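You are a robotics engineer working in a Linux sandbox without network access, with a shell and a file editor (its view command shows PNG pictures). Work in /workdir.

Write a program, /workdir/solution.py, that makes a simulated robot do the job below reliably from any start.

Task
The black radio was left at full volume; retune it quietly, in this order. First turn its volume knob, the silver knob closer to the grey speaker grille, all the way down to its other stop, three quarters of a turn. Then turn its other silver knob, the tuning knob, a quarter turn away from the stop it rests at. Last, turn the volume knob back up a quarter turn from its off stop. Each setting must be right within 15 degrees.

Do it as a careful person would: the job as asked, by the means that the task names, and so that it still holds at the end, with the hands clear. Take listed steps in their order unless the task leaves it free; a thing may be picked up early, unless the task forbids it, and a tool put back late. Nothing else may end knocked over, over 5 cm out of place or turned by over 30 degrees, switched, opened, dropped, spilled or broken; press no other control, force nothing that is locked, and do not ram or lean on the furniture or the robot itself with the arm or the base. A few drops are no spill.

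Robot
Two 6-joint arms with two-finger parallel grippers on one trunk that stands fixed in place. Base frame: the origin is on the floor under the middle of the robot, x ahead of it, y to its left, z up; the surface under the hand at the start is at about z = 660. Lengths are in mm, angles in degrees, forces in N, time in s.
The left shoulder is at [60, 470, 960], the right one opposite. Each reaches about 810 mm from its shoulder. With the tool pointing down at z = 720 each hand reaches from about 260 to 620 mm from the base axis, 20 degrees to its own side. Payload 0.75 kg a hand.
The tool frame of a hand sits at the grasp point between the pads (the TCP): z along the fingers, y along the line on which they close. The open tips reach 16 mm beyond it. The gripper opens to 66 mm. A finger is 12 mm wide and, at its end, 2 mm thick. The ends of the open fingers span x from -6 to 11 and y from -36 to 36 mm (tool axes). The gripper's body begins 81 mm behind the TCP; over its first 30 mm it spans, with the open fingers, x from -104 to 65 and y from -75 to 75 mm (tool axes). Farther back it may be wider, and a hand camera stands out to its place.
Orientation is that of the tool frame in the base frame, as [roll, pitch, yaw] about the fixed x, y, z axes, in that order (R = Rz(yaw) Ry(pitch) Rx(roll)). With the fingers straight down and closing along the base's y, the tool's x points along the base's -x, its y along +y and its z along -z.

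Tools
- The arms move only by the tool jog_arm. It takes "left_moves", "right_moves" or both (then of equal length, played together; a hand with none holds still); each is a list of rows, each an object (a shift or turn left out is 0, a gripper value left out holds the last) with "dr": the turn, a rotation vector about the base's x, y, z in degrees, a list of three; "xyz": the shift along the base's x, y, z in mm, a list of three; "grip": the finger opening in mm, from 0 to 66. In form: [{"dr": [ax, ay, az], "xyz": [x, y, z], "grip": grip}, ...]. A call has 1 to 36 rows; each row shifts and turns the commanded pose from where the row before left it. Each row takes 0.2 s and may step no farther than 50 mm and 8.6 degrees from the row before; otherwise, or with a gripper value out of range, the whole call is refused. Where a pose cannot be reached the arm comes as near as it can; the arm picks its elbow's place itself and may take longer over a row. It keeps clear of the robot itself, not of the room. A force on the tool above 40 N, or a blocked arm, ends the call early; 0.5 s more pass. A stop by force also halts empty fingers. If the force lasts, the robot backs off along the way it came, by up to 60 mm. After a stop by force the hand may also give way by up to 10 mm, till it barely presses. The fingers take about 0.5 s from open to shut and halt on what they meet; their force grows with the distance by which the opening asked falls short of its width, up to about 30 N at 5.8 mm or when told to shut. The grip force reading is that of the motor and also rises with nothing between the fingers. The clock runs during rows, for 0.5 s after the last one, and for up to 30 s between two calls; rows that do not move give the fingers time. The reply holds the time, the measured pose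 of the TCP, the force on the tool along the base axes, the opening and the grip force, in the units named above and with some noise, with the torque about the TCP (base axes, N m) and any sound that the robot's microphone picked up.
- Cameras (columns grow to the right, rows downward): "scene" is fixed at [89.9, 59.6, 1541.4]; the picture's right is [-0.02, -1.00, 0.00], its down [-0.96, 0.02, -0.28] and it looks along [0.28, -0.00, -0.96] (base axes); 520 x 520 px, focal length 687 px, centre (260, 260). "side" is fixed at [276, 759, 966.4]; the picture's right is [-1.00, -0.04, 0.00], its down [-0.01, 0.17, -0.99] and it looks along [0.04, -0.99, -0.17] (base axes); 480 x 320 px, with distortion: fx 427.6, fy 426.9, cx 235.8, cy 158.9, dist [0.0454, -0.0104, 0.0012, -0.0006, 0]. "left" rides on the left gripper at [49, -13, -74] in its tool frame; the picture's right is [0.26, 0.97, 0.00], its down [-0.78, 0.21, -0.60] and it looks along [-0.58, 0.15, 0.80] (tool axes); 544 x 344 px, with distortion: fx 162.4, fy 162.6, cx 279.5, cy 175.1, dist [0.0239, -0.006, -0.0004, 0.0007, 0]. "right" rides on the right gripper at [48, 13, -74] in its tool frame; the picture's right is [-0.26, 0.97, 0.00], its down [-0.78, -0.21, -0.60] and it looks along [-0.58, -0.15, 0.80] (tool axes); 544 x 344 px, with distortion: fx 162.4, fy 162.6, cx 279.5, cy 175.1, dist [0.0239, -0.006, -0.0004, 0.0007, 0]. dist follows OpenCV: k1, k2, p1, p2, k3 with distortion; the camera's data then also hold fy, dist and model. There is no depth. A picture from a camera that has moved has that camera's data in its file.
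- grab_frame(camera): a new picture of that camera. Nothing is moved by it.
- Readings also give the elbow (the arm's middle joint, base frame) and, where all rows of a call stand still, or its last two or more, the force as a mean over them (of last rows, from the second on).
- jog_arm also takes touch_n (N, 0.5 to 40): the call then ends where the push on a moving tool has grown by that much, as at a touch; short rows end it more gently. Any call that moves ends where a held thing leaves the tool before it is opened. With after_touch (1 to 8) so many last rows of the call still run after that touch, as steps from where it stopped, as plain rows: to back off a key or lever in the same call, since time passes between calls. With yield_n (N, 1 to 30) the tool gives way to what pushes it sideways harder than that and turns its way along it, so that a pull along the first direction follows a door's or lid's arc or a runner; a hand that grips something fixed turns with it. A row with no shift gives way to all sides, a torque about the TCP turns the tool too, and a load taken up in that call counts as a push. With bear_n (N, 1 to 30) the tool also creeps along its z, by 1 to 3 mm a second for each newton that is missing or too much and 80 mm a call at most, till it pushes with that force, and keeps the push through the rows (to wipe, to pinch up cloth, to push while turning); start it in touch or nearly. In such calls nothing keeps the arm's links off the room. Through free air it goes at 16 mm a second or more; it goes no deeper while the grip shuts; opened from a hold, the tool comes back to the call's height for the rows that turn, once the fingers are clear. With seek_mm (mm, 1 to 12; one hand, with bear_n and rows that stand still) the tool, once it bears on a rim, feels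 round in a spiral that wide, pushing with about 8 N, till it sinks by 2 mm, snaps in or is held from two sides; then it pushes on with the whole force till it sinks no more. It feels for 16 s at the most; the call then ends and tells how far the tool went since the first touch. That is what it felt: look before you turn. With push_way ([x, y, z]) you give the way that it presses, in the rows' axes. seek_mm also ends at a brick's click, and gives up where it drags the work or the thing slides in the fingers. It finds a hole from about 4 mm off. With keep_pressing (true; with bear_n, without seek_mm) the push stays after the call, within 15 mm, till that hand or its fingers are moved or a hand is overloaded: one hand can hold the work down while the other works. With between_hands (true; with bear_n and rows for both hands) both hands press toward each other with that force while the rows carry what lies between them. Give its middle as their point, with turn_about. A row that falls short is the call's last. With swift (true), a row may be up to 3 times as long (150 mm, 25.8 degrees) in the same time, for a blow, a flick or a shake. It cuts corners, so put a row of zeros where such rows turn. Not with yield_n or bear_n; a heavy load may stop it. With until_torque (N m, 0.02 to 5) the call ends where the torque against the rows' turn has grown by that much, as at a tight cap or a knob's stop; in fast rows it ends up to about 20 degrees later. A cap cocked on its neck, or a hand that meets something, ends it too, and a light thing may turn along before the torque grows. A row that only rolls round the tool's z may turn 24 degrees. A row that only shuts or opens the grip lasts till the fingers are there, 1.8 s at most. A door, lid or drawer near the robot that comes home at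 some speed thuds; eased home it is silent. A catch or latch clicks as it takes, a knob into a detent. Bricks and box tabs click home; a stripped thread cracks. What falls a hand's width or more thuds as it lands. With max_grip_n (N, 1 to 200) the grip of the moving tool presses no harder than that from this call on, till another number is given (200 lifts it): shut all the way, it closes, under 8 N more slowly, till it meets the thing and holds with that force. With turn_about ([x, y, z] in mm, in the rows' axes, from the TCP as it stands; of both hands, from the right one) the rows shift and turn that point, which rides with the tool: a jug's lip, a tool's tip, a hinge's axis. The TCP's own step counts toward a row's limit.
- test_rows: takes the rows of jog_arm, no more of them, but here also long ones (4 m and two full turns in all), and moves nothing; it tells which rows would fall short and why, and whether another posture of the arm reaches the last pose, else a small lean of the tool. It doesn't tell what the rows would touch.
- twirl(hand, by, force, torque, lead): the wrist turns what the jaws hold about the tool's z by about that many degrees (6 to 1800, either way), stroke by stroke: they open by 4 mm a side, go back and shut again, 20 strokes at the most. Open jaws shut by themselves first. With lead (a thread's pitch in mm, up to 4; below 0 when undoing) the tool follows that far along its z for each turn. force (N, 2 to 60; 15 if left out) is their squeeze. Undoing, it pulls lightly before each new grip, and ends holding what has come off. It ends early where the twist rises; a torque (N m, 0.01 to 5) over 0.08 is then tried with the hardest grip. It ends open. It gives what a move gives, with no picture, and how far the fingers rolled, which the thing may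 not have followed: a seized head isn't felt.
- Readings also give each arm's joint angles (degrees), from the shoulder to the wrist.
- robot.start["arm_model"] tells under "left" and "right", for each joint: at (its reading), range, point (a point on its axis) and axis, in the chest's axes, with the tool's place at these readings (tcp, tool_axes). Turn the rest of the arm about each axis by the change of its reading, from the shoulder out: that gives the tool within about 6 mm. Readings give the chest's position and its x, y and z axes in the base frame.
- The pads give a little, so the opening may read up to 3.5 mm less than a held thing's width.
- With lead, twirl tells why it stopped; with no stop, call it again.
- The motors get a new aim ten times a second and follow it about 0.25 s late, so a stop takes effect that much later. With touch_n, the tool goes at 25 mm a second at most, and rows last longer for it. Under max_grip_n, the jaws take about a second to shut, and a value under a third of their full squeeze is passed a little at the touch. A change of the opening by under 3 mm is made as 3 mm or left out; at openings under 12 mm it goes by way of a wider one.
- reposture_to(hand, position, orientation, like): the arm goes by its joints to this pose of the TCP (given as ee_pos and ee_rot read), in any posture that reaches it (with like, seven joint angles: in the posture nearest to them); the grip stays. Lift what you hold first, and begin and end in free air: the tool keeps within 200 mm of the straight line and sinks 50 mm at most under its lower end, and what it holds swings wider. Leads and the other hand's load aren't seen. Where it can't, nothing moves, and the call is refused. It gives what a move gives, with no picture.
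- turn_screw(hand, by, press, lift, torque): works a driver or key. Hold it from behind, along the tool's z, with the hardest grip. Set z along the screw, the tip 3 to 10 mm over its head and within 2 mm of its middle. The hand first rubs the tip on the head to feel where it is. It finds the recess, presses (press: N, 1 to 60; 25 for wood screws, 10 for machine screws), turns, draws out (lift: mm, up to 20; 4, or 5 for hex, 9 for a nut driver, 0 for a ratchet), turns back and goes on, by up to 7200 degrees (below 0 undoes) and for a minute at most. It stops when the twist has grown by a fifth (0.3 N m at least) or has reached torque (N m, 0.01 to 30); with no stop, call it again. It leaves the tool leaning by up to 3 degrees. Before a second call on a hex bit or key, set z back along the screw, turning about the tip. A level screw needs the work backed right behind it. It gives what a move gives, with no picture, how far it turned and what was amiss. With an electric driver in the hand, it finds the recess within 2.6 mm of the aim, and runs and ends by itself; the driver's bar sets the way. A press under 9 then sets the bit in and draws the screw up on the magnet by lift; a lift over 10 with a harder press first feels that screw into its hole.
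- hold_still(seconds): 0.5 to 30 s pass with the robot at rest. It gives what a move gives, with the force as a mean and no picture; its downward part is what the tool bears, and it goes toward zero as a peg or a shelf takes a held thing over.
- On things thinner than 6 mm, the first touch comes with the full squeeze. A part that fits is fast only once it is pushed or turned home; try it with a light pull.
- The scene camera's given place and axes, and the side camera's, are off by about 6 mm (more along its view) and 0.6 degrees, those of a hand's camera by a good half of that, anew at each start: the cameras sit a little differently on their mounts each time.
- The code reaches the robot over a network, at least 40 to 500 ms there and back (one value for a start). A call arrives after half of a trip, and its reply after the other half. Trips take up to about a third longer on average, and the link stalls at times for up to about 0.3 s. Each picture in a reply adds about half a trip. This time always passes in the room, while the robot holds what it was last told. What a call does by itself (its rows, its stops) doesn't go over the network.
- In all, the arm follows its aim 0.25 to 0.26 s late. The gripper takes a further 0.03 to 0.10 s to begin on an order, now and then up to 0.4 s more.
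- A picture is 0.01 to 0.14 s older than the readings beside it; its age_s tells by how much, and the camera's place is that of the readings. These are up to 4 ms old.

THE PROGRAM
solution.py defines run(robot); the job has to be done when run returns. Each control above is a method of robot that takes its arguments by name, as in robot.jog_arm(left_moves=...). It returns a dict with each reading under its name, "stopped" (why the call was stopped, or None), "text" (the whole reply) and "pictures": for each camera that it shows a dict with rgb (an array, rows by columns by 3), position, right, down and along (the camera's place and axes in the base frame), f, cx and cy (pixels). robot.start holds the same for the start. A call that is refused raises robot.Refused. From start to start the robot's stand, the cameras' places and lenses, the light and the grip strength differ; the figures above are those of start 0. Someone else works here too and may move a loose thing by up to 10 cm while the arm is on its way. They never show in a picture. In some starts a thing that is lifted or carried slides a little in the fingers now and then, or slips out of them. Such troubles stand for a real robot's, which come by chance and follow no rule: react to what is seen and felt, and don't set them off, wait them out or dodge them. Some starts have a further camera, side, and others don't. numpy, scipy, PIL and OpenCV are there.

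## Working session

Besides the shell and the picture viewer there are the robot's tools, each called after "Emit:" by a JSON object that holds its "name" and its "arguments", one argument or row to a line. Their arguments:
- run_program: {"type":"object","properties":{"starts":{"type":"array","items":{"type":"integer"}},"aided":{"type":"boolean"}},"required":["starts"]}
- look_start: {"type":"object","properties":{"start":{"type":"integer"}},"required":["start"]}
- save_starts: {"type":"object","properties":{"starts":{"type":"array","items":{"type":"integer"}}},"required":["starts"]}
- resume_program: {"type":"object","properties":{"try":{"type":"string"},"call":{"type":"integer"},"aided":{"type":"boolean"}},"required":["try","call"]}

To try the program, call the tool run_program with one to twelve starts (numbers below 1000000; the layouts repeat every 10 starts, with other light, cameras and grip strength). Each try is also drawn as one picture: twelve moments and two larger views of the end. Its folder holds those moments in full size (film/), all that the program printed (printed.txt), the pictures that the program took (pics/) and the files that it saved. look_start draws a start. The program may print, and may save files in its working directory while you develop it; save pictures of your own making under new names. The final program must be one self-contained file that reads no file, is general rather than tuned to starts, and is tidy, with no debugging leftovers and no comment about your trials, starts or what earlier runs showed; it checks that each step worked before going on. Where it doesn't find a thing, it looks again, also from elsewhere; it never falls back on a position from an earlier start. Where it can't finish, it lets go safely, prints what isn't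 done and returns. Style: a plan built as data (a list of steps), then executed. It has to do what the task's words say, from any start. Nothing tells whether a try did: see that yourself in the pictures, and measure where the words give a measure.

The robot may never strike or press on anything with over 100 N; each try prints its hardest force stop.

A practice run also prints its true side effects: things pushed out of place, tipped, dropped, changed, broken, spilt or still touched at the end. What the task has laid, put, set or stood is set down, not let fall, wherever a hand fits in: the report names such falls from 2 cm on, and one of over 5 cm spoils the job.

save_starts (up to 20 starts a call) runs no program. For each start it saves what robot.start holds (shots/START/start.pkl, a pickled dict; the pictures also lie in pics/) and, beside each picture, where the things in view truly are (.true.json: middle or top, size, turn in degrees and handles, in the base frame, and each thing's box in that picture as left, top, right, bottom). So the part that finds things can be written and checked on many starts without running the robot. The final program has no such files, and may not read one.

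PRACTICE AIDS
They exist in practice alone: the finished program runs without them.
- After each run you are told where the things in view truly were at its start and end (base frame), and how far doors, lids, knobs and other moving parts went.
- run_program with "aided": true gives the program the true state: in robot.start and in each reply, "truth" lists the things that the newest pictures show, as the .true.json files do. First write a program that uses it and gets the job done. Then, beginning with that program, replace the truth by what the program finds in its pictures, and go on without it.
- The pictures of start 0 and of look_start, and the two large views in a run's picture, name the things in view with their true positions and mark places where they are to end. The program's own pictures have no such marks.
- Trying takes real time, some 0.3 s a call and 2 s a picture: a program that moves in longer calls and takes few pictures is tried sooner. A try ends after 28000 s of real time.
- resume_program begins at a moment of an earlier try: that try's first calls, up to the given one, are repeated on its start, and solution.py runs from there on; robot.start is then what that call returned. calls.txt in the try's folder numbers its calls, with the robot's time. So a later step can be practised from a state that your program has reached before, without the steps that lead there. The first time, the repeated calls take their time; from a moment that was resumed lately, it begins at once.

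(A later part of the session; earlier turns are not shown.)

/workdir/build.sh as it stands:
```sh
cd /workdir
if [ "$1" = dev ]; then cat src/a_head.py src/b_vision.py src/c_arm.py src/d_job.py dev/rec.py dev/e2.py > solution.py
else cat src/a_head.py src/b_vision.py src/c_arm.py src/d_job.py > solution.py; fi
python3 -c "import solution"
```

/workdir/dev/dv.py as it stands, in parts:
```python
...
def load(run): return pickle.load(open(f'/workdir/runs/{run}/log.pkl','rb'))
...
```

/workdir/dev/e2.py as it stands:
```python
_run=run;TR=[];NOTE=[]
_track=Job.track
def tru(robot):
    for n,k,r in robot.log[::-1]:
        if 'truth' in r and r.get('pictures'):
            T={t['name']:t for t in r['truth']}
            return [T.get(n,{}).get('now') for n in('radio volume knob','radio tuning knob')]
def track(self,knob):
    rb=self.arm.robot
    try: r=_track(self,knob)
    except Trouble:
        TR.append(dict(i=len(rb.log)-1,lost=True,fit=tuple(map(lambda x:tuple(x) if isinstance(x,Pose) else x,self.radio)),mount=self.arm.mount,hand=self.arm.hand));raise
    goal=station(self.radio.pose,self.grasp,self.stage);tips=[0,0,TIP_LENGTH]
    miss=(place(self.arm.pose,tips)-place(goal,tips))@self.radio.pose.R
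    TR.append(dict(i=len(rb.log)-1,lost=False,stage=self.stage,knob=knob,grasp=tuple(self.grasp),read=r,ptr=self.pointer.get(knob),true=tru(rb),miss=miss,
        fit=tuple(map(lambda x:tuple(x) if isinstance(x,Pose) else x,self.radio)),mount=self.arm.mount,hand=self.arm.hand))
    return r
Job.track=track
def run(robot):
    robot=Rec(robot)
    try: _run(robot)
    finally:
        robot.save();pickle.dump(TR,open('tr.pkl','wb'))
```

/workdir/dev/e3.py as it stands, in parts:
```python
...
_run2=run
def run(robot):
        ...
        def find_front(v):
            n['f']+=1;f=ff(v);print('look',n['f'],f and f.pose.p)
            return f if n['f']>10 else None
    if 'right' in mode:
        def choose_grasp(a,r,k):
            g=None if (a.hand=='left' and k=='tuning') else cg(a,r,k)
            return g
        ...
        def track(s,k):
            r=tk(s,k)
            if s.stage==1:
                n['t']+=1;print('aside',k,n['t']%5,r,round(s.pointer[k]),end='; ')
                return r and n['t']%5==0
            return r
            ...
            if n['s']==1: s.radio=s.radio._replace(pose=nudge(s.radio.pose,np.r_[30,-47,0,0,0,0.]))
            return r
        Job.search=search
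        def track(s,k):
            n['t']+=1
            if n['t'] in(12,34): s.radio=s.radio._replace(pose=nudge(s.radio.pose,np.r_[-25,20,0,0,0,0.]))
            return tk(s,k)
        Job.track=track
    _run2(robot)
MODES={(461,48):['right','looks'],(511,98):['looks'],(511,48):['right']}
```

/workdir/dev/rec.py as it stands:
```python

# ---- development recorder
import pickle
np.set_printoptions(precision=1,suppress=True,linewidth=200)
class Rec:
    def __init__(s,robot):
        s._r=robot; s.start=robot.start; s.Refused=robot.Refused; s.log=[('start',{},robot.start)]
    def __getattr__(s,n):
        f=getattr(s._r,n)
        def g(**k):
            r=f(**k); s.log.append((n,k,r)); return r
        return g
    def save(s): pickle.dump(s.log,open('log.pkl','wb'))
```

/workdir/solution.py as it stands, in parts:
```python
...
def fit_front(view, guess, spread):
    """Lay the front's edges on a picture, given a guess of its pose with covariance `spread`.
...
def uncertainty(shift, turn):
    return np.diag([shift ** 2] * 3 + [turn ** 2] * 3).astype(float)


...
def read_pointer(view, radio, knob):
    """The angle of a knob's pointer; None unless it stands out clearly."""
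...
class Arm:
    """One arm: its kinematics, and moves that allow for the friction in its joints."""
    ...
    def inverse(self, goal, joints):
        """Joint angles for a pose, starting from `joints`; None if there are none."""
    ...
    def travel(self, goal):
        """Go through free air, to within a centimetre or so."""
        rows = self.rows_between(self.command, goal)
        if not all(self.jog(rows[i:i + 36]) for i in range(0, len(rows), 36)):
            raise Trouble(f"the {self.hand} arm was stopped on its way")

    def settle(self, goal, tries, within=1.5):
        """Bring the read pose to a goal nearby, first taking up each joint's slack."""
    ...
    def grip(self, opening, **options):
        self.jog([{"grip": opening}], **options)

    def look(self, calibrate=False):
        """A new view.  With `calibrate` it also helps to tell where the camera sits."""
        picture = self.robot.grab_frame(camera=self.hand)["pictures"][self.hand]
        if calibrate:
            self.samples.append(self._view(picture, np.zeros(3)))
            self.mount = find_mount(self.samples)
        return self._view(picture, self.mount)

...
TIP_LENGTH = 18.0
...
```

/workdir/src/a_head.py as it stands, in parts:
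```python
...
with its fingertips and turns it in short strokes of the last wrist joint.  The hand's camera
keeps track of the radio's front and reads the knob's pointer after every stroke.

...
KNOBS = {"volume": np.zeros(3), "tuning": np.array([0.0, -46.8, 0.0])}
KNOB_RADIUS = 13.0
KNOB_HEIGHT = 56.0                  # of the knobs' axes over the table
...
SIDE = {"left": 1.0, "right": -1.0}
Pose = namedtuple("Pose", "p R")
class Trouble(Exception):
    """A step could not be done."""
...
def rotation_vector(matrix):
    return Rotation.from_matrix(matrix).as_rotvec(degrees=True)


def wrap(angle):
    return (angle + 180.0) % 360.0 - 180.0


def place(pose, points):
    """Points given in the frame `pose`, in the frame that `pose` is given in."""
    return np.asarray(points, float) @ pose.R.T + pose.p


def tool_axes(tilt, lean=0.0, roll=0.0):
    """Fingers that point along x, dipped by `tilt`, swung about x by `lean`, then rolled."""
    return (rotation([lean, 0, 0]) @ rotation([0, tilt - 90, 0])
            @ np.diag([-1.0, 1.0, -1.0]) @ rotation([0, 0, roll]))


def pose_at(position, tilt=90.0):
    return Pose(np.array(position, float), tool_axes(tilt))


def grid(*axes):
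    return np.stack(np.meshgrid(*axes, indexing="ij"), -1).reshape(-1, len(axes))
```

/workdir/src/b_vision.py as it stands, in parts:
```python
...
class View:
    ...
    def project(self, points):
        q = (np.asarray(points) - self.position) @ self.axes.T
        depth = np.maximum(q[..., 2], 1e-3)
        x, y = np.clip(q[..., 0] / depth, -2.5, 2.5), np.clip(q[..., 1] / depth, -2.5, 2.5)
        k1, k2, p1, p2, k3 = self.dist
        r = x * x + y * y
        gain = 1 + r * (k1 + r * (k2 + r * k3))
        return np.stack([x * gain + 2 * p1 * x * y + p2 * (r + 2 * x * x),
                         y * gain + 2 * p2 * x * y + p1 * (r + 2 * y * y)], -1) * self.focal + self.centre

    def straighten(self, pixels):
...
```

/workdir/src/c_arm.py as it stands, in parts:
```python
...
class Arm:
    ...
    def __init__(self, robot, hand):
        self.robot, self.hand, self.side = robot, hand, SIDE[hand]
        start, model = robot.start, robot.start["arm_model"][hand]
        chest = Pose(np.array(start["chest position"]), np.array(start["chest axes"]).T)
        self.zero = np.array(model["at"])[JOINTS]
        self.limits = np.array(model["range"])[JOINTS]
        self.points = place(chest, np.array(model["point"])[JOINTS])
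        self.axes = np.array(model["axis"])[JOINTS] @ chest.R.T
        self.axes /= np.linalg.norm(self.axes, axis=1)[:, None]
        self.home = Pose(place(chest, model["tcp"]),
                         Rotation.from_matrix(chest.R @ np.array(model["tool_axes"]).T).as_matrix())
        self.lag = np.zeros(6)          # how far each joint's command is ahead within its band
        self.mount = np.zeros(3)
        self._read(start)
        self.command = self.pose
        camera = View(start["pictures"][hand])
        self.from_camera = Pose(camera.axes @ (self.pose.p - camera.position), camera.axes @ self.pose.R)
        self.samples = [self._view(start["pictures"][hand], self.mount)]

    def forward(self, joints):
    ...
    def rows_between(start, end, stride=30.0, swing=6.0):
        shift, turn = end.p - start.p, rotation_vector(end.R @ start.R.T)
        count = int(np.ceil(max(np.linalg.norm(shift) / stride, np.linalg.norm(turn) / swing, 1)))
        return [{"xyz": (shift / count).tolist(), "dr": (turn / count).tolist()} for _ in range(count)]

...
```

```bash
cd /workdir/dev; python3 an.py '010_*'; python3 - <<'E'
import pickle,glob,numpy as np
np.set_printoptions(precision=2,suppress=True,linewidth=200)
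for d in sorted(glob.glob('/workdir/runs/010_*')):
    TR=pickle.load(open(d+'/tr.pkl','rb'))
    print(d[-7:],[(t['hand'],{k:(round(float(t['fit'][2][k]),2),round(float(t['fit'][3][k]),2)) for k in t['fit'][2]}) for t in TR if t['stage']==0])
E
cd ..; sh build.sh; cat src/d_job.py
```

```text
010_start21 pics 36 lost 0 minmatch 0.76 0.60 maxF 23 width 27.0-28.1 strokes 14 vp unread 0 / 11 mount [-0.4  1.2 -2. ] [('tuning', 24, 0.0), ('volume', 24, 0.0)]
010_start25 pics 42 lost 0 minmatch 0.77 0.44 maxF 24 width 26.8-37.6 strokes 15 vp unread 0 / 11 mount [-1.  -2.6  2.8] [('tuning', 27, 15.0), ('volume', 24, 0.0)]
010_start26 pics 36 lost 0 minmatch 0.81 0.72 maxF 20 width 65.9-65.9 strokes 16 vp unread 0 / 10 mount [-1.8  0.2  2.4] [('tuning', 27, 5.0), ('volume', 30, 20.0), ('volume', 33, 25.0)]
start21 [('left', {'grille': (1.0, 1.0), 'volume': (1.0, 0.67), 'tuning': (1.0, 0.64), 'all': (1.0, 0.85)})]
start25 [('left', {'grille': (1.0, 1.0), 'volume': (1.0, 0.75), 'tuning': (1.0, 0.69), 'all': (1.0, 0.88)}), ('right', {'grille': (1.0, 1.0), 'volume': (1.0, 0.75), 'tuning': (1.0, 0.67), 'all': (1.0, 0.88)}), ('left', {'grille': (1.0, 1.0), 'volume': (1.0, 0.83), 'tuning': (1.0, 0.67), 'all': (1.0, 0.89)}), ('right', {'grille': (1.0, 1.0), 'volume': (1.0, 0.61), 'tuning': (1.0, 0.75), 'all': (1.0, 0.86)})]
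start26 [('right', {'grille': (1.0, 1.0), 'volume': (1.0, 0.72), 'tuning': (1.0, 0.64), 'all': (1.0, 0.86)})]


# ---------------------------------------------------------------------------------- holding

STROKE = 44.0           # the longest roll of one stroke
WIDE, OPEN = 66.0, 38.0
SQUEEZE = 10.0          # N
PINCH_DEPTH = 9.0       # how far behind a knob's face the fingertips cross its axis
TIP_LENGTH = 18.0
# The way in to a knob: offsets from the hold in the radio's frame, each with an added tilt.
WAY_IN = [((-60, 0, 175), 35), ((-55, 0, 70), 10), ((-35, 0, 30), 3), ((-16, 0, 8), 0), ((0, 0, 0), 0)]
ABOVE, VIEWPOINT, HOLD = 0, 1, len(WAY_IN) - 1
BODY = np.array([[x, y, -81.0] for x in (-30, 30) for y in (-75, 75)] + [[65, -30, -74], [65, 30, -74]])
STAND_EDGE = np.array([176.0, 833.0])           # x and z of the front edge of the robot's stand
WRIST = np.array([0.0, 0.0, -200.0])
REACHING = np.array([62.0, 58.0, 85.0, -95.0, 48.0, 145.0])     # an arm's posture at a knob

Grasp = namedtuple("Grasp", "knob tilt lean")


def station(radio, grasp, stage, roll=0.0, aside=(0, 0, 0)):
    """The tool's pose at one stage of the way in."""
    offset, steeper = WAY_IN[stage]
    R = tool_axes(grasp.tilt + steeper, grasp.lean, roll)
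    p = KNOBS[grasp.knob] + [PINCH_DEPTH, 0, 0] - TIP_LENGTH * R[:, 2] + offset + aside
    return Pose(place(radio, p), radio.R @ R)


def next_stroke(angle):
    """The first of the equal strokes that make up a turn."""
    return angle / (int(abs(angle) / STROKE) + 1)


def has_room(arm, radio, grasp):
    """Whether the joints, the table and the robot's stand leave room for a grasp."""
    joints = REACHING
    margin = np.array([5.0, 3.0, 12.0, 5.0, 5.0, 4.0])
    stages = [(stage, 0.0) for stage in range(HOLD)] + [(HOLD, -STROKE / 2), (HOLD, STROKE / 2)]
    for stage, roll in stages:
        pose = station(radio, grasp, stage, roll)
        joints = arm.inverse(pose, joints)
        if joints is None or np.any(np.abs(joints - arm.limits.mean(1)) > np.ptp(arm.limits, axis=1) / 2 - margin):
            return False
        height = (place(pose, BODY) - radio.p) @ radio.R[:, 2] + KNOB_HEIGHT
        from_stand = np.linalg.norm(np.maximum(place(pose, WRIST)[[0, 2]] - STAND_EDGE, 0))
        if height.min() < 15 or from_stand < 58:
            return False
    return True


def choose_grasp(arm, radio, knob):
    """The flattest grasp of a knob that an arm has room for; None if there is none."""
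    for tilt in range(24, 57, 3):
        for lean in (0, -5, -10, -15, -20, -25, 10, 20):
            grasp = Grasp(knob, tilt, lean * arm.side)
            if has_room(arm, radio, grasp):
                return grasp
    return None


# ---------------------------------------------------------------------------------- the job

FULL_RANGE = 270.0      # of a knob, from stop to stop
CLOSE_ENOUGH, GOOD_ENOUGH = 4.0, 10.0
PAST_STOP = 10.0        # the lightly gripping fingers roll on by this much at a stop

# Places for the hands, all of them above the radio's handle.
SAFE_HEIGHT, LOOKING_HEIGHT = 965.0, 905.0
PARKED = {"left": (330, 380, 960), "right": (330, -380, 960)}
READY = {"left": (330, 200, 950), "right": (330, -200, 950)}
# Each as x, y and tilt.  Together they take in the part of the table that the hand reaches.
LOOKOUTS = {"left": [(340, 40, 42), (300, 100, 60), (260, 40, 42), (420, 70, 42), (340, -20, 42)],
            "right": [(340, 100, 42), (300, 100, 60), (260, 100, 42), (380, 40, 42), (380, -50, 42)]}
# Steps aside from the viewpoint, for a pointer that doesn't show from there.
ASIDES = [(0, 0, 0), (0, 35, 0), (15, 0, -25), (-10, 0, 25), (0, -30, 15)]


class Job:
    """What is known of the radio, and the steps of the plan."""

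    def __init__(self, robot):
        self.arms = {hand: Arm(robot, hand) for hand in SIDE}
        self.arm = None                 # the arm at work; the other one is parked
        self.radio = None               # the newest fit, in the frame of that arm's readings
        self.seen_from, self.lost = None, True
        self.grasp, self.stage = None, None
        self.pointer = {}               # each pointer's angle, counted on past whole turns
        self.stop, self.way = {}, {}    # the stop that settings count from, and their direction

    # The steps.

    def lift_hands(self):
        for arm in self.arms.values():
            arm.travel(pose_at((*arm.pose.p[:2], SAFE_HEIGHT)))

    def find_radio(self):
        hands = sorted(self.arms.values(), key=lambda arm: arm is not self.arm)
        if not any(self.search(arm) for arm in hands):
            raise Trouble("the radio was not found")

    def read_knobs(self):
        """The volume rests at its clockwise stop; the tuning pointer tells at which it rests."""
        self.aim_at("volume")
        volume, tuning = self.inspect("volume"), self.inspect("tuning")
        self.stop = {"volume": volume - FULL_RANGE, "tuning": tuning}
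        at_low_stop = abs(wrap(tuning - self.stop["volume"])) < abs(wrap(tuning - volume))
        self.way = {"volume": 1.0, "tuning": 1.0 if at_low_stop else -1.0}

    def set_knob(self, knob, setting):
        """Turn a knob to `setting` degrees from its stop, and see that it stands there."""
        self.aim_at(knob)
        goal = self.stop[knob] + self.way[knob] * setting
        beyond = -self.way[knob] * PAST_STOP if setting == 0 else 0.0
        for _ in range(6):
            if abs(goal - self.inspect(knob)) <= CLOSE_ENOUGH + abs(beyond) / 5:
                return
            self.turn(knob, goal + beyond)
        self.confirm({knob: setting})

    def confirm(self, settings):
        for knob, setting in settings.items():
            self.aim_at(knob)
            found = self.way[knob] * (self.inspect(knob) - self.stop[knob])
            if abs(found - setting) > GOOD_ENOUGH:
                raise Trouble(f"the {knob} knob stands at {found:.0f} degrees, not at {setting}")

    def withdraw(self):
        """Let go, and leave by the way that the hand came."""
        if self.stage == HOLD:
            self.arm.grip(OPEN)
        if self.stage is not None:
            self.back_to(ABOVE)
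        self.stage = None
        if self.arm:
            self.arm.travel(pose_at(READY[self.arm.hand]))

    # Finding the radio and keeping track of it.

    def search(self, arm):
        """Put an arm to work and look for the radio's front from one place after another."""
        self.withdraw()
        if arm is not self.arm:
            for other in self.arms.values():
                if other is not arm:
                    other.travel(pose_at(PARKED[other.hand]))
            self.arm = arm
            arm.travel(pose_at(READY[arm.hand]))
            arm.look(calibrate=True)
        arm.grip(WIDE)
        for x, y, tilt in LOOKOUTS[arm.hand]:
            arm.travel(pose_at((x, y, LOOKING_HEIGHT), tilt))
            fit = find_front(arm.look(calibrate=True))
            if fit:
                self.radio, self.seen_from, self.lost = fit, arm.pose, False
                return True
        return False

    def track(self, knob):
        """Fit the radio in a new picture and read a knob's pointer; False if that doesn't show."""
        view = self.arm.look()
        way = np.linalg.norm(view.tool.p - self.seen_from.p)
        turn = np.linalg.norm(rotation_vector(view.tool.R @ self.seen_from.R.T))
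        spread = self.radio.spread + uncertainty(min(1.5 + 0.04 * (way + turn), 6.0),
                                                 min(1.0 + 0.01 * way + 0.03 * turn, 3.0))
        fit = fit_front(view, fit_front(view, self.radio.pose, spread).pose, spread)
        least = 0.55 if self.stage >= HOLD - 1 else 0.75    # the fingers shade what is near them
        if fit.matched["all"] < least or fit.matched[self.grasp.knob] < least - 0.2:
            raise Trouble("the radio is not where it was seen last")
        self.radio, self.seen_from = fit, view.tool
        angle = read_pointer(view, fit.pose, knob)
        if angle is not None:
            expected = self.pointer.get(knob, angle)
            self.pointer[knob] = expected + wrap(angle - expected)
        return angle is not None

    def inspect(self, knob):
        """Read a pointer from a little way off, where the fingers leave it in the light."""
        self.back_to(VIEWPOINT + 1)
        for aside in ASIDES:
            self.go(VIEWPOINT, aside=np.array(aside) * [1, self.arm.side, 1])
            if self.track(knob):
                return self.pointer[knob]
        raise Trouble(f"the pointer of the {knob} knob can't be made out")

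    # Getting to a knob and turning it.

    def aim_at(self, knob):
        """Choose the hand and the grasp for a knob, and bring that hand before the radio."""
        if self.lost:
            self.find_radio()
        grasps = {arm: choose_grasp(arm, self.radio.pose, knob) for arm in self.arms.values()}
        able = [arm for arm in grasps if grasps[arm]]
        if not able:
            raise Trouble(f"the {knob} knob is out of reach")
        arm = min(able, key=lambda arm: grasps[arm].tilt + 10 * (arm is not self.arm))
        if arm is not self.arm:
            if not self.search(arm):
                raise Trouble(f"the {arm.hand} hand's camera doesn't find the radio")
            grasps[arm] = choose_grasp(arm, self.radio.pose, knob) or grasps[arm]
        self.grasp = grasps[arm]
        if self.stage is None:
            self.go(ABOVE)
            self.track(knob)
            self.arm.grip(OPEN)

    def go(self, stage, roll=0.0, aside=(0, 0, 0), tries=3):
        goal = station(self.radio.pose, self.grasp, stage, roll, aside)
        self.stage = stage
        if stage <= VIEWPOINT:
            self.arm.travel(goal)
        else:
            self.arm.settle(goal, tries)

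    def back_to(self, last):
        while self.stage > last:
            self.go(self.stage - 1, tries=1)

    def line_up(self, stage, roll):
        """Go to a stage of the way in, and correct the fingertips' place until a picture agrees."""
        for allowed in (2.5, 2.5, 3.0, 3.5, 4.0):
            self.go(stage, roll)
            self.track(self.grasp.knob)
            goal, tips = station(self.radio.pose, self.grasp, stage, roll), [0, 0, TIP_LENGTH]
            miss = (place(self.arm.pose, tips) - place(goal, tips)) @ self.radio.pose.R
            if np.abs(miss).max() < allowed * (1 if stage >= HOLD - 1 else 3):
                return
        raise Trouble("the fingers can't be lined up with the knob")

    def turn(self, knob, goal):
        """Work a knob to an angle, by its pointer where that shows and else by the hand's roll."""
        for _ in range(12):
            left = goal - self.pointer[knob]
            roll = -next_stroke(left) / 2
            for stage in range(self.stage + 1, HOLD):
                self.line_up(stage, roll)
            if self.stage == HOLD:
                self.roll_to(roll)
            self.line_up(HOLD, roll)
            left = goal - self.pointer[knob]
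            self.stroke(knob, next_stroke(left))
            if next_stroke(left) == left:
                return
        raise Trouble(f"the {knob} knob doesn't follow the fingers")

    def roll_to(self, roll):
        wanted = station(self.radio.pose, self.grasp, HOLD, roll).R
        self.arm.roll(rotation_vector(self.arm.pose.R.T @ wanted)[2])

    def stroke(self, knob, angle):
        self.arm.grip(0, max_grip_n=SQUEEZE)
        if abs(self.arm.opening - 2 * KNOB_RADIUS) > 5:
            raise Trouble(f"the fingers have missed the {knob} knob")
        self.arm.roll(angle)
        self.pointer[knob] += angle
        self.arm.grip(OPEN)


Step = namedtuple("Step", "what action arguments")

PLAN = [
    Step("lift the hands", Job.lift_hands, ()),
    Step("find the radio", Job.find_radio, ()),
    Step("read both knobs", Job.read_knobs, ()),
    Step("turn the volume down to its stop", Job.set_knob, ("volume", 0)),
    Step("turn the tuning knob a quarter turn", Job.set_knob, ("tuning", 90)),
    Step("turn the volume up a quarter turn", Job.set_knob, ("volume", 90)),
    Step("check both settings", Job.confirm, ({"volume": 90, "tuning": 90},)),
    Step("take the hand away", Job.withdraw, ()),
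]


def carry_out(job, step, troubles, tries=4):
    """Do a step; after trouble, back away, find the radio anew and try again."""
    for _ in range(tries):
        try:
            step.action(job, *step.arguments)
            return True
        except troubles as trouble:
            print(f"{step.what}: {trouble}")
            job.lost = True
    return False


def run(robot):
    job, troubles = Job(robot), (Trouble, robot.Refused)
    for number, step in enumerate(PLAN):
        if not carry_out(job, step, troubles):
            try:
                job.withdraw()
            except troubles as trouble:
                print(f"backing away: {trouble}")
            print("Not done:", "; ".join(left.what for left in PLAN[number:]))
            return
    print("Done: the radio is retuned and its volume is a quarter turn up.")
```

```bash
cd /workdir; cat > src/d_job.py <<'E'


# ---------------------------------------------------------------------------------- holding

STROKE = 44.0           # the longest roll of one stroke
WIDE, OPEN = 66.0, 38.0
SQUEEZE = 10.0          # N
PINCH_DEPTH = 9.0       # how far behind a knob's face the fingertips cross its axis
TIPS = np.array([0.0, 0.0, 18.0])       # that crossing, in the tool frame
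WRIST = np.array([0.0, 0.0, -200.0])
BODY = np.vstack([grid([-30, 30], [-75, 75], [-81]), grid([65], [-30, 30], [-74])])
STAND_EDGE = np.array([176.0, 833.0])   # x and z of the front edge of the robot's stand
REACHING = np.array([62.0, 58.0, 85.0, -95.0, 48.0, 145.0])     # an arm's posture at a knob
JOINT_MARGIN = np.array([5.0, 3.0, 12.0, 5.0, 5.0, 4.0])

# The way in to a knob: offsets from the hold in the radio's frame, each with an added tilt.
WAY_IN = [((-60, 0, 175), 35), ((-55, 0, 70), 10), ((-35, 0, 30), 3), ((-16, 0, 8), 0),
          ((0, 0, 0), 0)]
ABOVE, VIEWPOINT, MIDWAY, NEAR, HOLD = range(5)

Grasp = namedtuple("Grasp", "knob tilt lean")


def station(radio, grasp, stage, roll=0.0, aside=(0, 0, 0)):
    """The tool's pose at one stage of the way in."""
    offset, steeper = WAY_IN[stage]
    R = tool_axes(grasp.tilt + steeper, grasp.lean, roll)
    p = KNOBS[grasp.knob] + [PINCH_DEPTH, 0, 0] - R @ TIPS + offset + aside
    return Pose(place(radio, p), radio.R @ R)


def next_stroke(angle):
    """The first of the equal strokes that make up a turn."""
    return angle / (int(abs(angle) / STROKE) + 1)


def has_room(arm, radio, grasp):
    """Whether the joints, the table and the robot's stand leave room for a grasp."""
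    joints = REACHING
    lowest, highest = arm.limits[:, 0] + JOINT_MARGIN, arm.limits[:, 1] - JOINT_MARGIN
    stages = [(stage, 0.0) for stage in range(HOLD)] + [(HOLD, -STROKE / 2), (HOLD, STROKE / 2)]
    for stage, roll in stages:
        pose = station(radio, grasp, stage, roll)
        joints = arm.inverse(pose, joints)
        if joints is None or np.any(joints < lowest) or np.any(joints > highest):
            return False
        over_table = (place(pose, BODY) - radio.p) @ radio.R[:, 2] + KNOB_HEIGHT
        from_stand = np.linalg.norm(np.maximum(place(pose, WRIST)[[0, 2]] - STAND_EDGE, 0))
        if over_table.min() < 15 or from_stand < 58:
            return False
    return True


def choose_grasp(arm, radio, knob, least_tilt):
    """The flattest grasp of a knob that an arm has room for; None if there is none."""
    for tilt in range(least_tilt, 57, 3):
        for lean in (0, -5, -10, -15, -20, -25, 10, 20):
            grasp = Grasp(knob, tilt, lean * arm.side)
            if has_room(arm, radio, grasp):
                return grasp
    return None


# ---------------------------------------------------------------------------------- the job

FULL_RANGE = 270.0      # of a knob, from stop to stop
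AIM, TOLERANCE = 5.0, 10.0
PAST_STOP = 10.0        # the lightly gripping fingers roll on by this much at a stop

# Places for the hands, all of them above the radio's handle.
SAFE_HEIGHT, LOOKING_HEIGHT = 965.0, 905.0
PARKED = {"left": (330, 380, 960), "right": (330, -380, 960)}
READY = {"left": (330, 200, 950), "right": (330, -200, 950)}
# Each as x, y and tilt.  Together they take in the part of the table that the hand reaches.
LOOKOUTS = {
    "left": [(340, 40, 42), (300, 100, 60), (260, 40, 42), (420, 70, 42), (340, -20, 42)],
    "right": [(340, 100, 42), (300, 100, 60), (260, 100, 42), (380, 40, 42), (380, -50, 42)],
}
# Steps aside from the viewpoint, for a pointer that doesn't show from there.
ASIDES = [(0, 0, 0), (0, 35, 0), (15, 0, -25), (-10, 0, 25), (0, -30, 15)]


class Job:
    """What is known of the radio, and the steps of the plan.

    A knob's setting is how far it is turned from its stop: for the volume from the off stop,
    for the tuning from the one that it rested at.
    """

    def __init__(self, robot):
        self.arms = {hand: Arm(robot, hand) for hand in SIDE}
        self.arm = None                 # the arm at work; the other one is parked
        self.radio = None               # the newest fit, in the frame of that arm's readings
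        self.seen_from, self.lost = None, True
        self.grasp, self.stage, self.least_tilt = None, None, 24
        self.stop, self.way = {}, {}    # each pointer's angle at that stop, and the way from it

    # The steps.

    def lift_hands(self):
        for arm in self.arms.values():
            arm.travel(pose_at((*arm.pose.p[:2], SAFE_HEIGHT)))

    def find_radio(self):
        arms = sorted(self.arms.values(), key=lambda arm: arm is not self.arm)
        if not any(self.search(arm) for arm in arms):
            raise Trouble("the radio was not found")

    def read_knobs(self):
        """The volume rests at its clockwise stop; the tuning pointer tells at which it rests."""
        self.aim_at("volume")
        volume, tuning = self.inspect("volume"), self.inspect("tuning")
        self.stop = {"volume": volume - FULL_RANGE, "tuning": tuning}
        at_low_stop = abs(wrap(tuning - self.stop["volume"])) < abs(wrap(tuning - volume))
        self.way = {"volume": 1.0, "tuning": 1.0 if at_low_stop else -1.0}

    def set_knob(self, knob, goal):
        """Turn a knob to a setting, and see that it stands there."""
        self.aim_at(knob)
        for _ in range(6):
            now = self.setting(knob, self.inspect(knob))
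            if abs(now - goal) <= AIM:
                return
            self.turn(knob, now, -PAST_STOP if goal == 0 else goal)
        self.confirm({knob: goal})

    def confirm(self, goals):
        for knob, goal in goals.items():
            self.aim_at(knob)
            now = self.setting(knob, self.inspect(knob))
            if abs(now - goal) > TOLERANCE:
                raise Trouble(f"the {knob} knob stands at {now:.0f} degrees, not at {goal}")

    def withdraw(self):
        """Let go, and leave by the way that the hand came."""
        if self.stage == HOLD:
            self.let_go()
        if self.stage is not None:
            self.back_to(ABOVE)
        self.stage = None
        if self.arm:
            self.arm.travel(pose_at(READY[self.arm.hand]))

    def start_afresh(self):
        """After trouble the radio has to be found anew, and the hand comes in a little steeper."""
        self.lost, self.least_tilt = True, min(self.least_tilt + 3, 33)

    # Finding the radio and keeping track of it.

    def search(self, arm):
        """Put an arm to work and look for the radio's front from one place after another."""
        self.withdraw()
        if arm is not self.arm:
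            for other in self.arms.values():
                if other is not arm:
                    other.travel(pose_at(PARKED[other.hand]))
            self.arm = arm
            arm.travel(pose_at(READY[arm.hand]))
            arm.look(calibrate=True)
        arm.grip(WIDE)
        for x, y, tilt in LOOKOUTS[arm.hand]:
            arm.travel(pose_at((x, y, LOOKING_HEIGHT), tilt))
            fit = find_front(arm.look(calibrate=True))
            if fit:
                self.radio, self.seen_from, self.lost = fit, arm.pose, False
                return True
        return False

    def track(self, knob):
        """Fit the radio in a new picture.  Gives a knob's pointer, or None if that doesn't show."""
        view = self.arm.look()
        shift = np.linalg.norm(view.tool.p - self.seen_from.p)
        turn = np.linalg.norm(rotation_vector(view.tool.R @ self.seen_from.R.T))
        spread = self.radio.spread + uncertainty(min(1.5 + 0.04 * (shift + turn), 6.0),
                                                 min(1.0 + 0.01 * shift + 0.03 * turn, 3.0))
        fit = fit_front(view, fit_front(view, self.radio.pose, spread).pose, spread)
        needed = 0.55 if self.stage >= NEAR else 0.7    # the fingers shade what is near them
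        if fit.matched["all"] < needed or fit.matched[self.grasp.knob] < 0.3:
            raise Trouble("the radio is not where it was seen last")
        self.radio, self.seen_from = fit, view.tool
        return read_pointer(view, fit.pose, knob)

    def inspect(self, knob):
        """Read a pointer from a little way off, where the fingers leave it in the light."""
        self.back_to(MIDWAY)
        for aside in ASIDES:
            self.go(VIEWPOINT, aside=np.array(aside) * [1, self.arm.side, 1])
            angle = self.track(knob)
            if angle is not None:
                return angle
        raise Trouble(f"the pointer of the {knob} knob can't be made out")

    def setting(self, knob, angle):
        middle = FULL_RANGE / 2
        return middle + wrap(self.way[knob] * (angle - self.stop[knob]) - middle)

    # Getting to a knob and turning it.

    def aim_at(self, knob):
        """Choose the hand and the grasp for a knob, and bring that hand before the radio."""
        if self.lost:
            self.find_radio()
        grasps = {arm: choose_grasp(arm, self.radio.pose, knob, self.least_tilt)
                  for arm in self.arms.values()}
        able = [arm for arm in grasps if grasps[arm]]
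        if not able:
            raise Trouble(f"the {knob} knob is out of reach")
        best = min(able, key=lambda arm: grasps[arm].tilt + 10 * (arm is not self.arm))
        if best is not self.arm:
            if not self.search(best):
                raise Trouble(f"the {best.hand} hand's camera doesn't find the radio")
            grasps[best] = choose_grasp(best, self.radio.pose, knob, self.least_tilt) or grasps[best]
        self.grasp = grasps[best]
        if self.stage is None:
            self.go(ABOVE)
            self.track(knob)
            self.let_go()

    def go(self, stage, roll=0.0, aside=(0, 0, 0), tries=3):
        goal = station(self.radio.pose, self.grasp, stage, roll, aside)
        self.stage = stage
        if stage <= VIEWPOINT:
            self.arm.travel(goal)
        else:
            self.arm.settle(goal, tries)

    def back_to(self, stage):
        while self.stage > stage:
            self.go(self.stage - 1, tries=1)

    def line_up(self, stage, roll):
        """Go to a stage of the way in till a picture agrees.  Gives the pointer, as `track` does."""
        for allowed in (2.5, 2.5, 3.0, 3.5, 4.0):
            self.go(stage, roll)
            angle = self.track(self.grasp.knob)
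            goal = station(self.radio.pose, self.grasp, stage, roll)
            miss = (place(self.arm.pose, TIPS) - place(goal, TIPS)) @ self.radio.pose.R
            if np.abs(miss).max() < allowed * (1 if stage >= NEAR else 3):
                return angle
        raise Trouble("the fingers can't be lined up with the knob")

    def turn(self, knob, now, goal):
        """Work a knob to a setting, by its pointer where that shows and else by the hand's roll."""
        way = self.way[knob]
        for stage in (MIDWAY, NEAR, HOLD):
            self.line_up(stage, -way * next_stroke(goal - now) / 2)
        for _ in range(12):
            stroke = next_stroke(goal - now)
            self.pinch_and_roll(way * stroke)
            if stroke == goal - now:
                return
            now += stroke
            roll = -way * next_stroke(goal - now) / 2
            wanted = station(self.radio.pose, self.grasp, HOLD, roll)
            self.arm.roll(rotation_vector(self.arm.pose.R.T @ wanted.R)[2])
            angle = self.line_up(HOLD, roll)
            if angle is not None and abs(self.setting(knob, angle) - now) < STROKE + TOLERANCE:
                now = self.setting(knob, angle)
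        raise Trouble(f"the {knob} knob doesn't follow the fingers")

    def pinch_and_roll(self, angle):
        self.arm.grip(0, max_grip_n=SQUEEZE)
        if abs(self.arm.opening - 2 * KNOB_RADIUS) > 5:
            raise Trouble("the fingers have missed the knob")
        self.arm.roll(angle)
        self.let_go()

    def let_go(self):
        for _ in range(3):
            self.arm.grip(OPEN)
            if self.arm.opening > OPEN - 4:
                return
        raise Trouble("the fingers don't open")


Step = namedtuple("Step", "what action arguments")

PLAN = [
    Step("lift the hands", Job.lift_hands, ()),
    Step("find the radio", Job.find_radio, ()),
    Step("read both knobs", Job.read_knobs, ()),
    Step("turn the volume down to its stop", Job.set_knob, ("volume", 0)),
    Step("turn the tuning knob a quarter turn", Job.set_knob, ("tuning", 90)),
    Step("turn the volume up a quarter turn", Job.set_knob, ("volume", 90)),
    Step("check both settings", Job.confirm, ({"volume": 90, "tuning": 90},)),
    Step("take the hand away", Job.withdraw, ()),
]


def carry_out(job, step, troubles, tries=4):
    """Do a step, afresh after any trouble; False if it can't be done."""
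    for _ in range(tries):
        try:
            step.action(job, *step.arguments)
            return True
        except troubles as trouble:
            print(f"{step.what}: {trouble}")
            job.start_afresh()
    return False


def run(robot):
    job, troubles = Job(robot), (Trouble, robot.Refused)
    for number, step in enumerate(PLAN):
        if not carry_out(job, step, troubles):
            carry_out(job, PLAN[-1], troubles)
            print("Not done:", "; ".join(left.what for left in PLAN[number:-1] or PLAN[-1:]))
            return
    print("Done: the radio is retuned and its volume is a quarter turn up.")
E
python3 - <<'E'
def edit(f,pairs):
    s=open(f).read()
    for a,b in pairs:
        assert a in s,a
        s=s.replace(a,b)
    open(f,'w').write(s)
edit('/workdir/src/a_head.py',[('''keeps track of the radio's front and reads the knob's pointer after every stroke.''','''keeps track of the radio's front between strokes, and each setting is read off the knob's
pointer before the next step begins.''')])
edit('/workdir/dev/e2.py',[("tips=[0,0,TIP_LENGTH]","tips=TIPS"),("read=r,ptr=self.pointer.get(knob)","read=r is not None,ptr=r")])
edit('/workdir/dev/e3.py',[("def choose_grasp(a,r,k):","def choose_grasp(a,r,k,t):"),("cg(a,r,k)","cg(a,r,k,t)"),
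("""print('aside',k,n['t']%5,r,round(s.pointer[k]),end='; ')
                return r and n['t']%5==0""","""
                return r if n['t']%5==0 else None"""),
("in(12,34)","in(12,22,34)"),
("    _run2(robot)","""    if 'fail' in mode:
        pr=Job.pinch_and_roll
        def pinch(s,a):
            if s.grasp.knob=='tuning':
                s.arm.grip(0,max_grip_n=SQUEEZE);raise Trouble('forced')
            pr(s,a)
        Job.pinch_and_roll=pinch
    _run2(robot)"""),
])
E
sed -i "s/^MODES=.*/MODES={(461,48):['moved'],(511,98):['fail'],(511,48):['moved']}/" dev/e3.py
sh build.sh; awk 'length>102{print FILENAME": "FNR": "length}' solution.py; python3 -m pyflakes solution.py 2>&1 | head; sh build.sh dev; cat dev/e3.py >> solution.py
```

```text
solution.py: 112: 106
solution.py: 352: 105
solution.py: 404: 103
python3.13: No module named pyflakes
```

Emit:
{"name": "run_program", "arguments": {
  "starts": [23,24,28],
  "aided": true
}}

```text
start 23: the program ran to its end; ended at 299 s after 228 calls; force stops 0; side effects: none; picture: runs/011_start23/film.png
truly, at the start (base frame, mm): radio volume knob middle [461.0, 48.0, 716.0], turned to 270.0 degrees (shut 0.0, open 270.0); radio tuning knob middle [461.0, 1.0, 716.0], turned to 0.0 degrees (shut 0.0, open 270.0); radio middle [512.0, 100.0, 756.0], turned -90.0 degrees; lift table top middle [450.0, 0.0, 638.0], slid to -0.0 (shut 0.0, open 300.0); dog towel middle [312.0, -322.0, 671.0], its own corners [[172.0, -221.0, 663.0], [170.0, -229.0, 669.0], [166.0, -235.0, 675.0], [185.0, -220.0, 680.0]], 26% lying open; pin brush middle [566.0, -295.0, 678.0], turned -20.0 degrees
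truly, at the end (base frame, mm): radio volume knob middle [457.0, 48.0, 716.0], turned to 90.2 degrees (shut 0.0, open 270.0); radio tuning knob middle [457.0, 1.0, 716.0], turned to 90.1 degrees (shut 0.0, open 270.0); radio middle [508.0, 100.0, 756.0], turned -90.0 degrees; dog towel middle [312.0, -322.0, 671.0], its own corners [[172.0, -221.0, 663.0], [170.0, -229.0, 669.0], [166.0, -235.0, 675.0], [185.0, -220.0, 680.0]], 26% lying open; lift table top middle [450.0, 0.0, 638.0], slid to -0.0 (shut 0.0, open 300.0); pin brush middle [566.0, -295.0, 678.0], turned -20.0 degrees
truly, parts that move: radio volume knob turns from 0 (shut) to 270 (open) degrees: 270 at the start, -0 to 270 on the way, 90.2 at the end; radio tuning knob turns from 0 (shut) to 270 (open) degrees: 0 at the start, 0 to 90.2 on the way, 90.1 at the end; lift table top slides from 0 (shut) to 300 (open) mm: -0 at the start, -0 to -0 on the way, -0 at the end
mode ['moved']
read both knobs: the radio is not where it was seen last
turn the volume down to its stop: the radio is not where it was seen last
Done: the radio is retuned and its volume is a quarter turn up.

start 24: the program ran to its end; ended at 280 s after 183 calls; force stops 0; side effects: none; picture: runs/011_start24/film.png
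truly, at the start (base frame, mm): radio volume knob middle [511.0, 98.0, 716.0], turned to 270.0 degrees (shut 0.0, open 270.0); radio tuning knob middle [511.0, 51.0, 716.0], turned to 0.0 degrees (shut 0.0, open 270.0); radio middle [562.0, 150.0, 756.0], turned -90.0 degrees; dog towel middle [362.0, -272.0, 671.0], its own corners [[222.0, -171.0, 663.0], [220.0, -179.0, 669.0], [216.0, -185.0, 675.0], [235.0, -170.0, 680.0]], 26% lying open; lift table top middle [500.0, 50.0, 638.0], slid to -0.0 (shut 0.0, open 300.0); pin brush middle [616.0, -245.0, 678.0], turned -20.0 degrees
truly, at the end (base frame, mm): radio volume knob middle [509.0, 98.0, 716.0], turned to 0.0 degrees (shut 0.0, open 270.0); radio tuning knob middle [509.0, 51.0, 716.0], turned to 0.3 degrees (shut 0.0, open 270.0); radio middle [561.0, 150.0, 756.0], turned -90.0 degrees; dog towel middle [362.0, -272.0, 671.0], its own corners [[222.0, -171.0, 663.0], [220.0, -179.0, 669.0], [216.0, -185.0, 675.0], [235.0, -170.0, 680.0]], 26% lying open; lift table top middle [500.0, 50.0, 638.0], slid to -0.0 (shut 0.0, open 300.0); pin brush middle [616.0, -245.0, 678.0], turned -20.0 degrees
truly, parts that move: radio volume knob turns from 0 (shut) to 270 (open) degrees: 270 at the start, -0 to 270 on the way, 0 at the end; radio tuning knob turns from 0 (shut) to 270 (open) degrees: 0 at the start, 0 to 0.3 on the way, 0.3 at the end; lift table top slides from 0 (shut) to 300 (open) mm: -0 at the start, -0 to -0 on the way, -0 at the end
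mode ['fail']
turn the tuning knob a quarter turn: forced
turn the tuning knob a quarter turn: forced
turn the tuning knob a quarter turn: forced
turn the tuning knob a quarter turn: forced
Not done: turn the tuning knob a quarter turn; turn the volume up a quarter turn; check both settings

start 28: the program ran to its end; ended at 335 s after 248 calls; force stops 0; side effects: none; picture: runs/011_start28/film.png
truly, at the start (base frame, mm): radio volume knob middle [511.0, 48.0, 716.0], turned to 270.0 degrees (shut 0.0, open 270.0); radio tuning knob middle [511.0, 1.0, 716.0], turned to 0.0 degrees (shut 0.0, open 270.0); radio middle [562.0, 100.0, 756.0], turned -90.0 degrees; dog towel middle [362.0, -322.0, 671.0], its own corners [[222.0, -221.0, 663.0], [220.0, -229.0, 669.0], [216.0, -235.0, 675.0], [235.0, -220.0, 680.0]], 26% lying open; lift table top middle [500.0, 0.0, 638.0], slid to -0.0 (shut 0.0, open 300.0); pin brush middle [616.0, -295.0, 678.0], turned -20.0 degrees
truly, at the end (base frame, mm): radio volume knob middle [507.0, 48.0, 716.0], turned to 90.5 degrees (shut 0.0, open 270.0); radio tuning knob middle [507.0, 1.0, 716.0], turned to 89.9 degrees (shut 0.0, open 270.0); dog towel middle [362.0, -322.0, 671.0], its own corners [[222.0, -221.0, 663.0], [220.0, -229.0, 669.0], [216.0, -235.0, 675.0], [235.0, -220.0, 680.0]], 26% lying open; radio middle [559.0, 99.0, 756.0], turned -90.0 degrees; lift table top middle [500.0, 0.0, 638.0], slid to -0.0 (shut 0.0, open 300.0); pin brush middle [616.0, -295.0, 678.0], turned -20.0 degrees
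truly, parts that move: radio volume knob turns from 0 (shut) to 270 (open) degrees: 270 at the start, -0 to 270 on the way, 90.5 at the end; radio tuning knob turns from 0 (shut) to 270 (open) degrees: 0 at the start, 0 to 89.9 on the way, 89.9 at the end; lift table top slides from 0 (shut) to 300 (open) mm: -0 at the start, -0 to -0 on the way, -0 at the end
mode ['moved']
read both knobs: the radio is not where it was seen last
turn the volume down to its stop: the radio is not where it was seen last
turn the volume up a quarter turn: the radio is not where it was seen last
Done: the radio is retuned and its volume is a quarter turn up.
```

```bash
cd /workdir/dev; python3 - <<'E'
import pickle,numpy as np
np.set_printoptions(precision=1,suppress=True,linewidth=200)
for d in('011_start23','011_start28'):
    TR=pickle.load(open(f'/workdir/runs/{d}/tr.pkl','rb'));print(d)
    for n,t in enumerate(TR,1):
        if any(abs(n-c)<=1 for c in(12,22,34)):
            print(n,'LOST' if t['lost'] else (t['stage'],t['knob'],t['fit'][0][0],t['miss'],round(t['fit'][3]['all'],2),round(t['fit'][3][t['grasp'][0]],2)))
E
```

```text
011_start23
11 (4, 'volume', array([448.3,  33.6, 718.4]), array([ 2.1, -0.2, -1. ]), np.float64(0.94), np.float64(0.89))
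12 LOST
13 (0, 'volume', array([461.3,  45.9, 722. ]), array([-2.7, -7.7,  9. ]), np.float64(0.94), np.float64(0.86))
21 (1, 'volume', array([449.7,  34.3, 720.3]), array([ -0.1,   5.5, -13.3]), np.float64(1.0), np.float64(1.0))
22 (1, 'tuning', array([451.3,  34.8, 722.9]), array([1.5, 0.6, 4. ]), np.float64(0.99), np.float64(0.97))
23 (2, 'tuning', array([449.9,  33.4, 720.3]), array([ 0.4,  3.7, -4.1]), np.float64(0.98), np.float64(0.94))
33 (1, 'tuning', array([450.5,  34.6, 722.1]), array([ -0. ,   3.9, -20.1]), np.float64(0.98), np.float64(0.94))
34 (1, 'volume', array([448.4,  34.1, 721.2]), array([ -1.9,   3.8, -12.2]), np.float64(1.0), np.float64(1.0))
35 (2, 'volume', array([448. ,  33. , 719.4]), array([1.5, 1.9, 2.4]), np.float64(0.98), np.float64(0.97))
011_start28
11 (4, 'volume', array([511.3,  45.1, 722.8]), array([ 1.1, -0.1,  0.2]), np.float64(0.86), np.float64(0.72))
12 LOST
13 (0, 'volume', array([508.7,  62.4, 718.4]), array([ 3.5, -6.9,  6.8]), np.float64(0.87), np.float64(0.58))
21 (1, 'volume', array([511.2,  48.8, 723. ]), array([ -1.5,   1.3, -17.6]), np.float64(0.98), np.float64(1.0))
22 (1, 'tuning', array([511. ,  49.3, 726.1]), array([-0.1,  4.5, -4.1]), np.float64(1.0), np.float64(1.0))
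23 (2, 'tuning', array([510.9,  45.6, 724.9]), array([-1.1,  6.3, -5.6]), np.float64(0.97), np.float64(0.94))
33 (4, 'volume', array([507.7,  43.7, 722.3]), array([-0.5, -0.3, -1.8]), np.float64(0.92), np.float64(0.81))
34 LOST
35 (0, 'volume', array([507.1,  61.7, 717.8]), array([ 1. , -6.4,  9.9]), np.float64(0.89), np.float64(0.69))
```

```bash
cd /workdir; python3 - <<'E'
def edit(f,pairs):
    s=open(f).read()
    for a,b in pairs:
        assert a in s,a
        s=s.replace(a,b)
    open(f,'w').write(s)
edit('src/b_vision.py',[('''        return np.stack([x * gain + 2 * p1 * x * y + p2 * (r + 2 * x * x),
                         y * gain + 2 * p2 * x * y + p1 * (r + 2 * y * y)], -1) * self.focal + self.centre
''','''        bent = np.stack([x * gain + 2 * p1 * x * y + p2 * (r + 2 * x * x),
                         y * gain + 2 * p2 * x * y + p1 * (r + 2 * y * y)], -1)
        return bent * self.focal + self.centre
''')])
edit('src/c_arm.py',[('''        self.from_camera = Pose(camera.axes @ (self.pose.p - camera.position), camera.axes @ self.pose.R)
''','''        self.from_camera = Pose(camera.axes @ (self.pose.p - camera.position),
                                camera.axes @ self.pose.R)
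'''),
('''        return [{"xyz": (shift / count).tolist(), "dr": (turn / count).tolist()} for _ in range(count)]''',
'''        return [{"xyz": (shift / count).tolist(), "dr": (turn / count).tolist()}] * count''')])
E
sh build.sh; sed -n 1,66p solution.py; grep -n -i -E "truth|pickle|open\(|debug|trial|start [0-9]" solution.py; wc -l solution.py; cp solution.py dev/final_1.py
```

```text
"""Retune the radio: volume down to its stop, tuning a quarter turn, volume up a quarter turn.

The knobs sit too low for a level hand, so the hand comes in tilted, pinches a knob lightly
with its fingertips and turns it in short strokes of the last wrist joint.  The hand's camera
keeps track of the radio's front between strokes, and each setting is read off the knob's
pointer before the next step begins.

Lengths are in mm and angles in degrees.  The radio's frame has its origin in the middle of the
volume knob's face, x into the radio, y to the left and z up.  A pointer's angle counts
clockwise from twelve o'clock.
"""
from collections import namedtuple

import cv2
import numpy as np
from scipy.spatial.transform import Rotation

# The radio's front.
GRILLE = np.array([[13.3, 32.8, -27.5], [13.3, 164.2, -27.5],
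                   [13.3, 164.2, 81.4], [13.3, 32.8, 81.4]])
KNOBS = {"volume": np.zeros(3), "tuning": np.array([0.0, -46.8, 0.0])}
KNOB_RADIUS = 13.0
KNOB_HEIGHT = 56.0                  # of the knobs' axes over the table
POINTER_RADII = np.arange(6.0, 11.6, 0.5)
POINTER_PROUD = 2.5                 # how far a pointer stands before its knob's rim

# A fingertip in the tool frame: the corners of its end, and the ways its two edges run back.
TIP_NEAR, TIP_FAR = np.array([9.05, 0.15, 17.3]), np.array([0.15, 0.1, 17.3])
OUTER_EDGE, INNER_EDGE = np.array([7.05, 21.5, -40.0]), np.array([-6.5, 0.0, -40.0])

SIDE = {"left": 1.0, "right": -1.0}
Pose = namedtuple("Pose", "p R")


class Trouble(Exception):
    """A step could not be done."""


def rotation(vector):
    return Rotation.from_rotvec(np.asarray(vector, float), degrees=True).as_matrix()


def rotation_vector(matrix):
    return Rotation.from_matrix(matrix).as_rotvec(degrees=True)


def wrap(angle):
    return (angle + 180.0) % 360.0 - 180.0


def place(pose, points):
    """Points given in the frame `pose`, in the frame that `pose` is given in."""
    return np.asarray(points, float) @ pose.R.T + pose.p


def tool_axes(tilt, lean=0.0, roll=0.0):
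    """Fingers that point along x, dipped by `tilt`, swung about x by `lean`, then rolled."""
    return (rotation([lean, 0, 0]) @ rotation([0, tilt - 90, 0])
            @ np.diag([-1.0, 1.0, -1.0]) @ rotation([0, 0, roll]))


def pose_at(position, tilt=90.0):
    return Pose(np.array(position, float), tool_axes(tilt))


def grid(*axes):
763 solution.py
```

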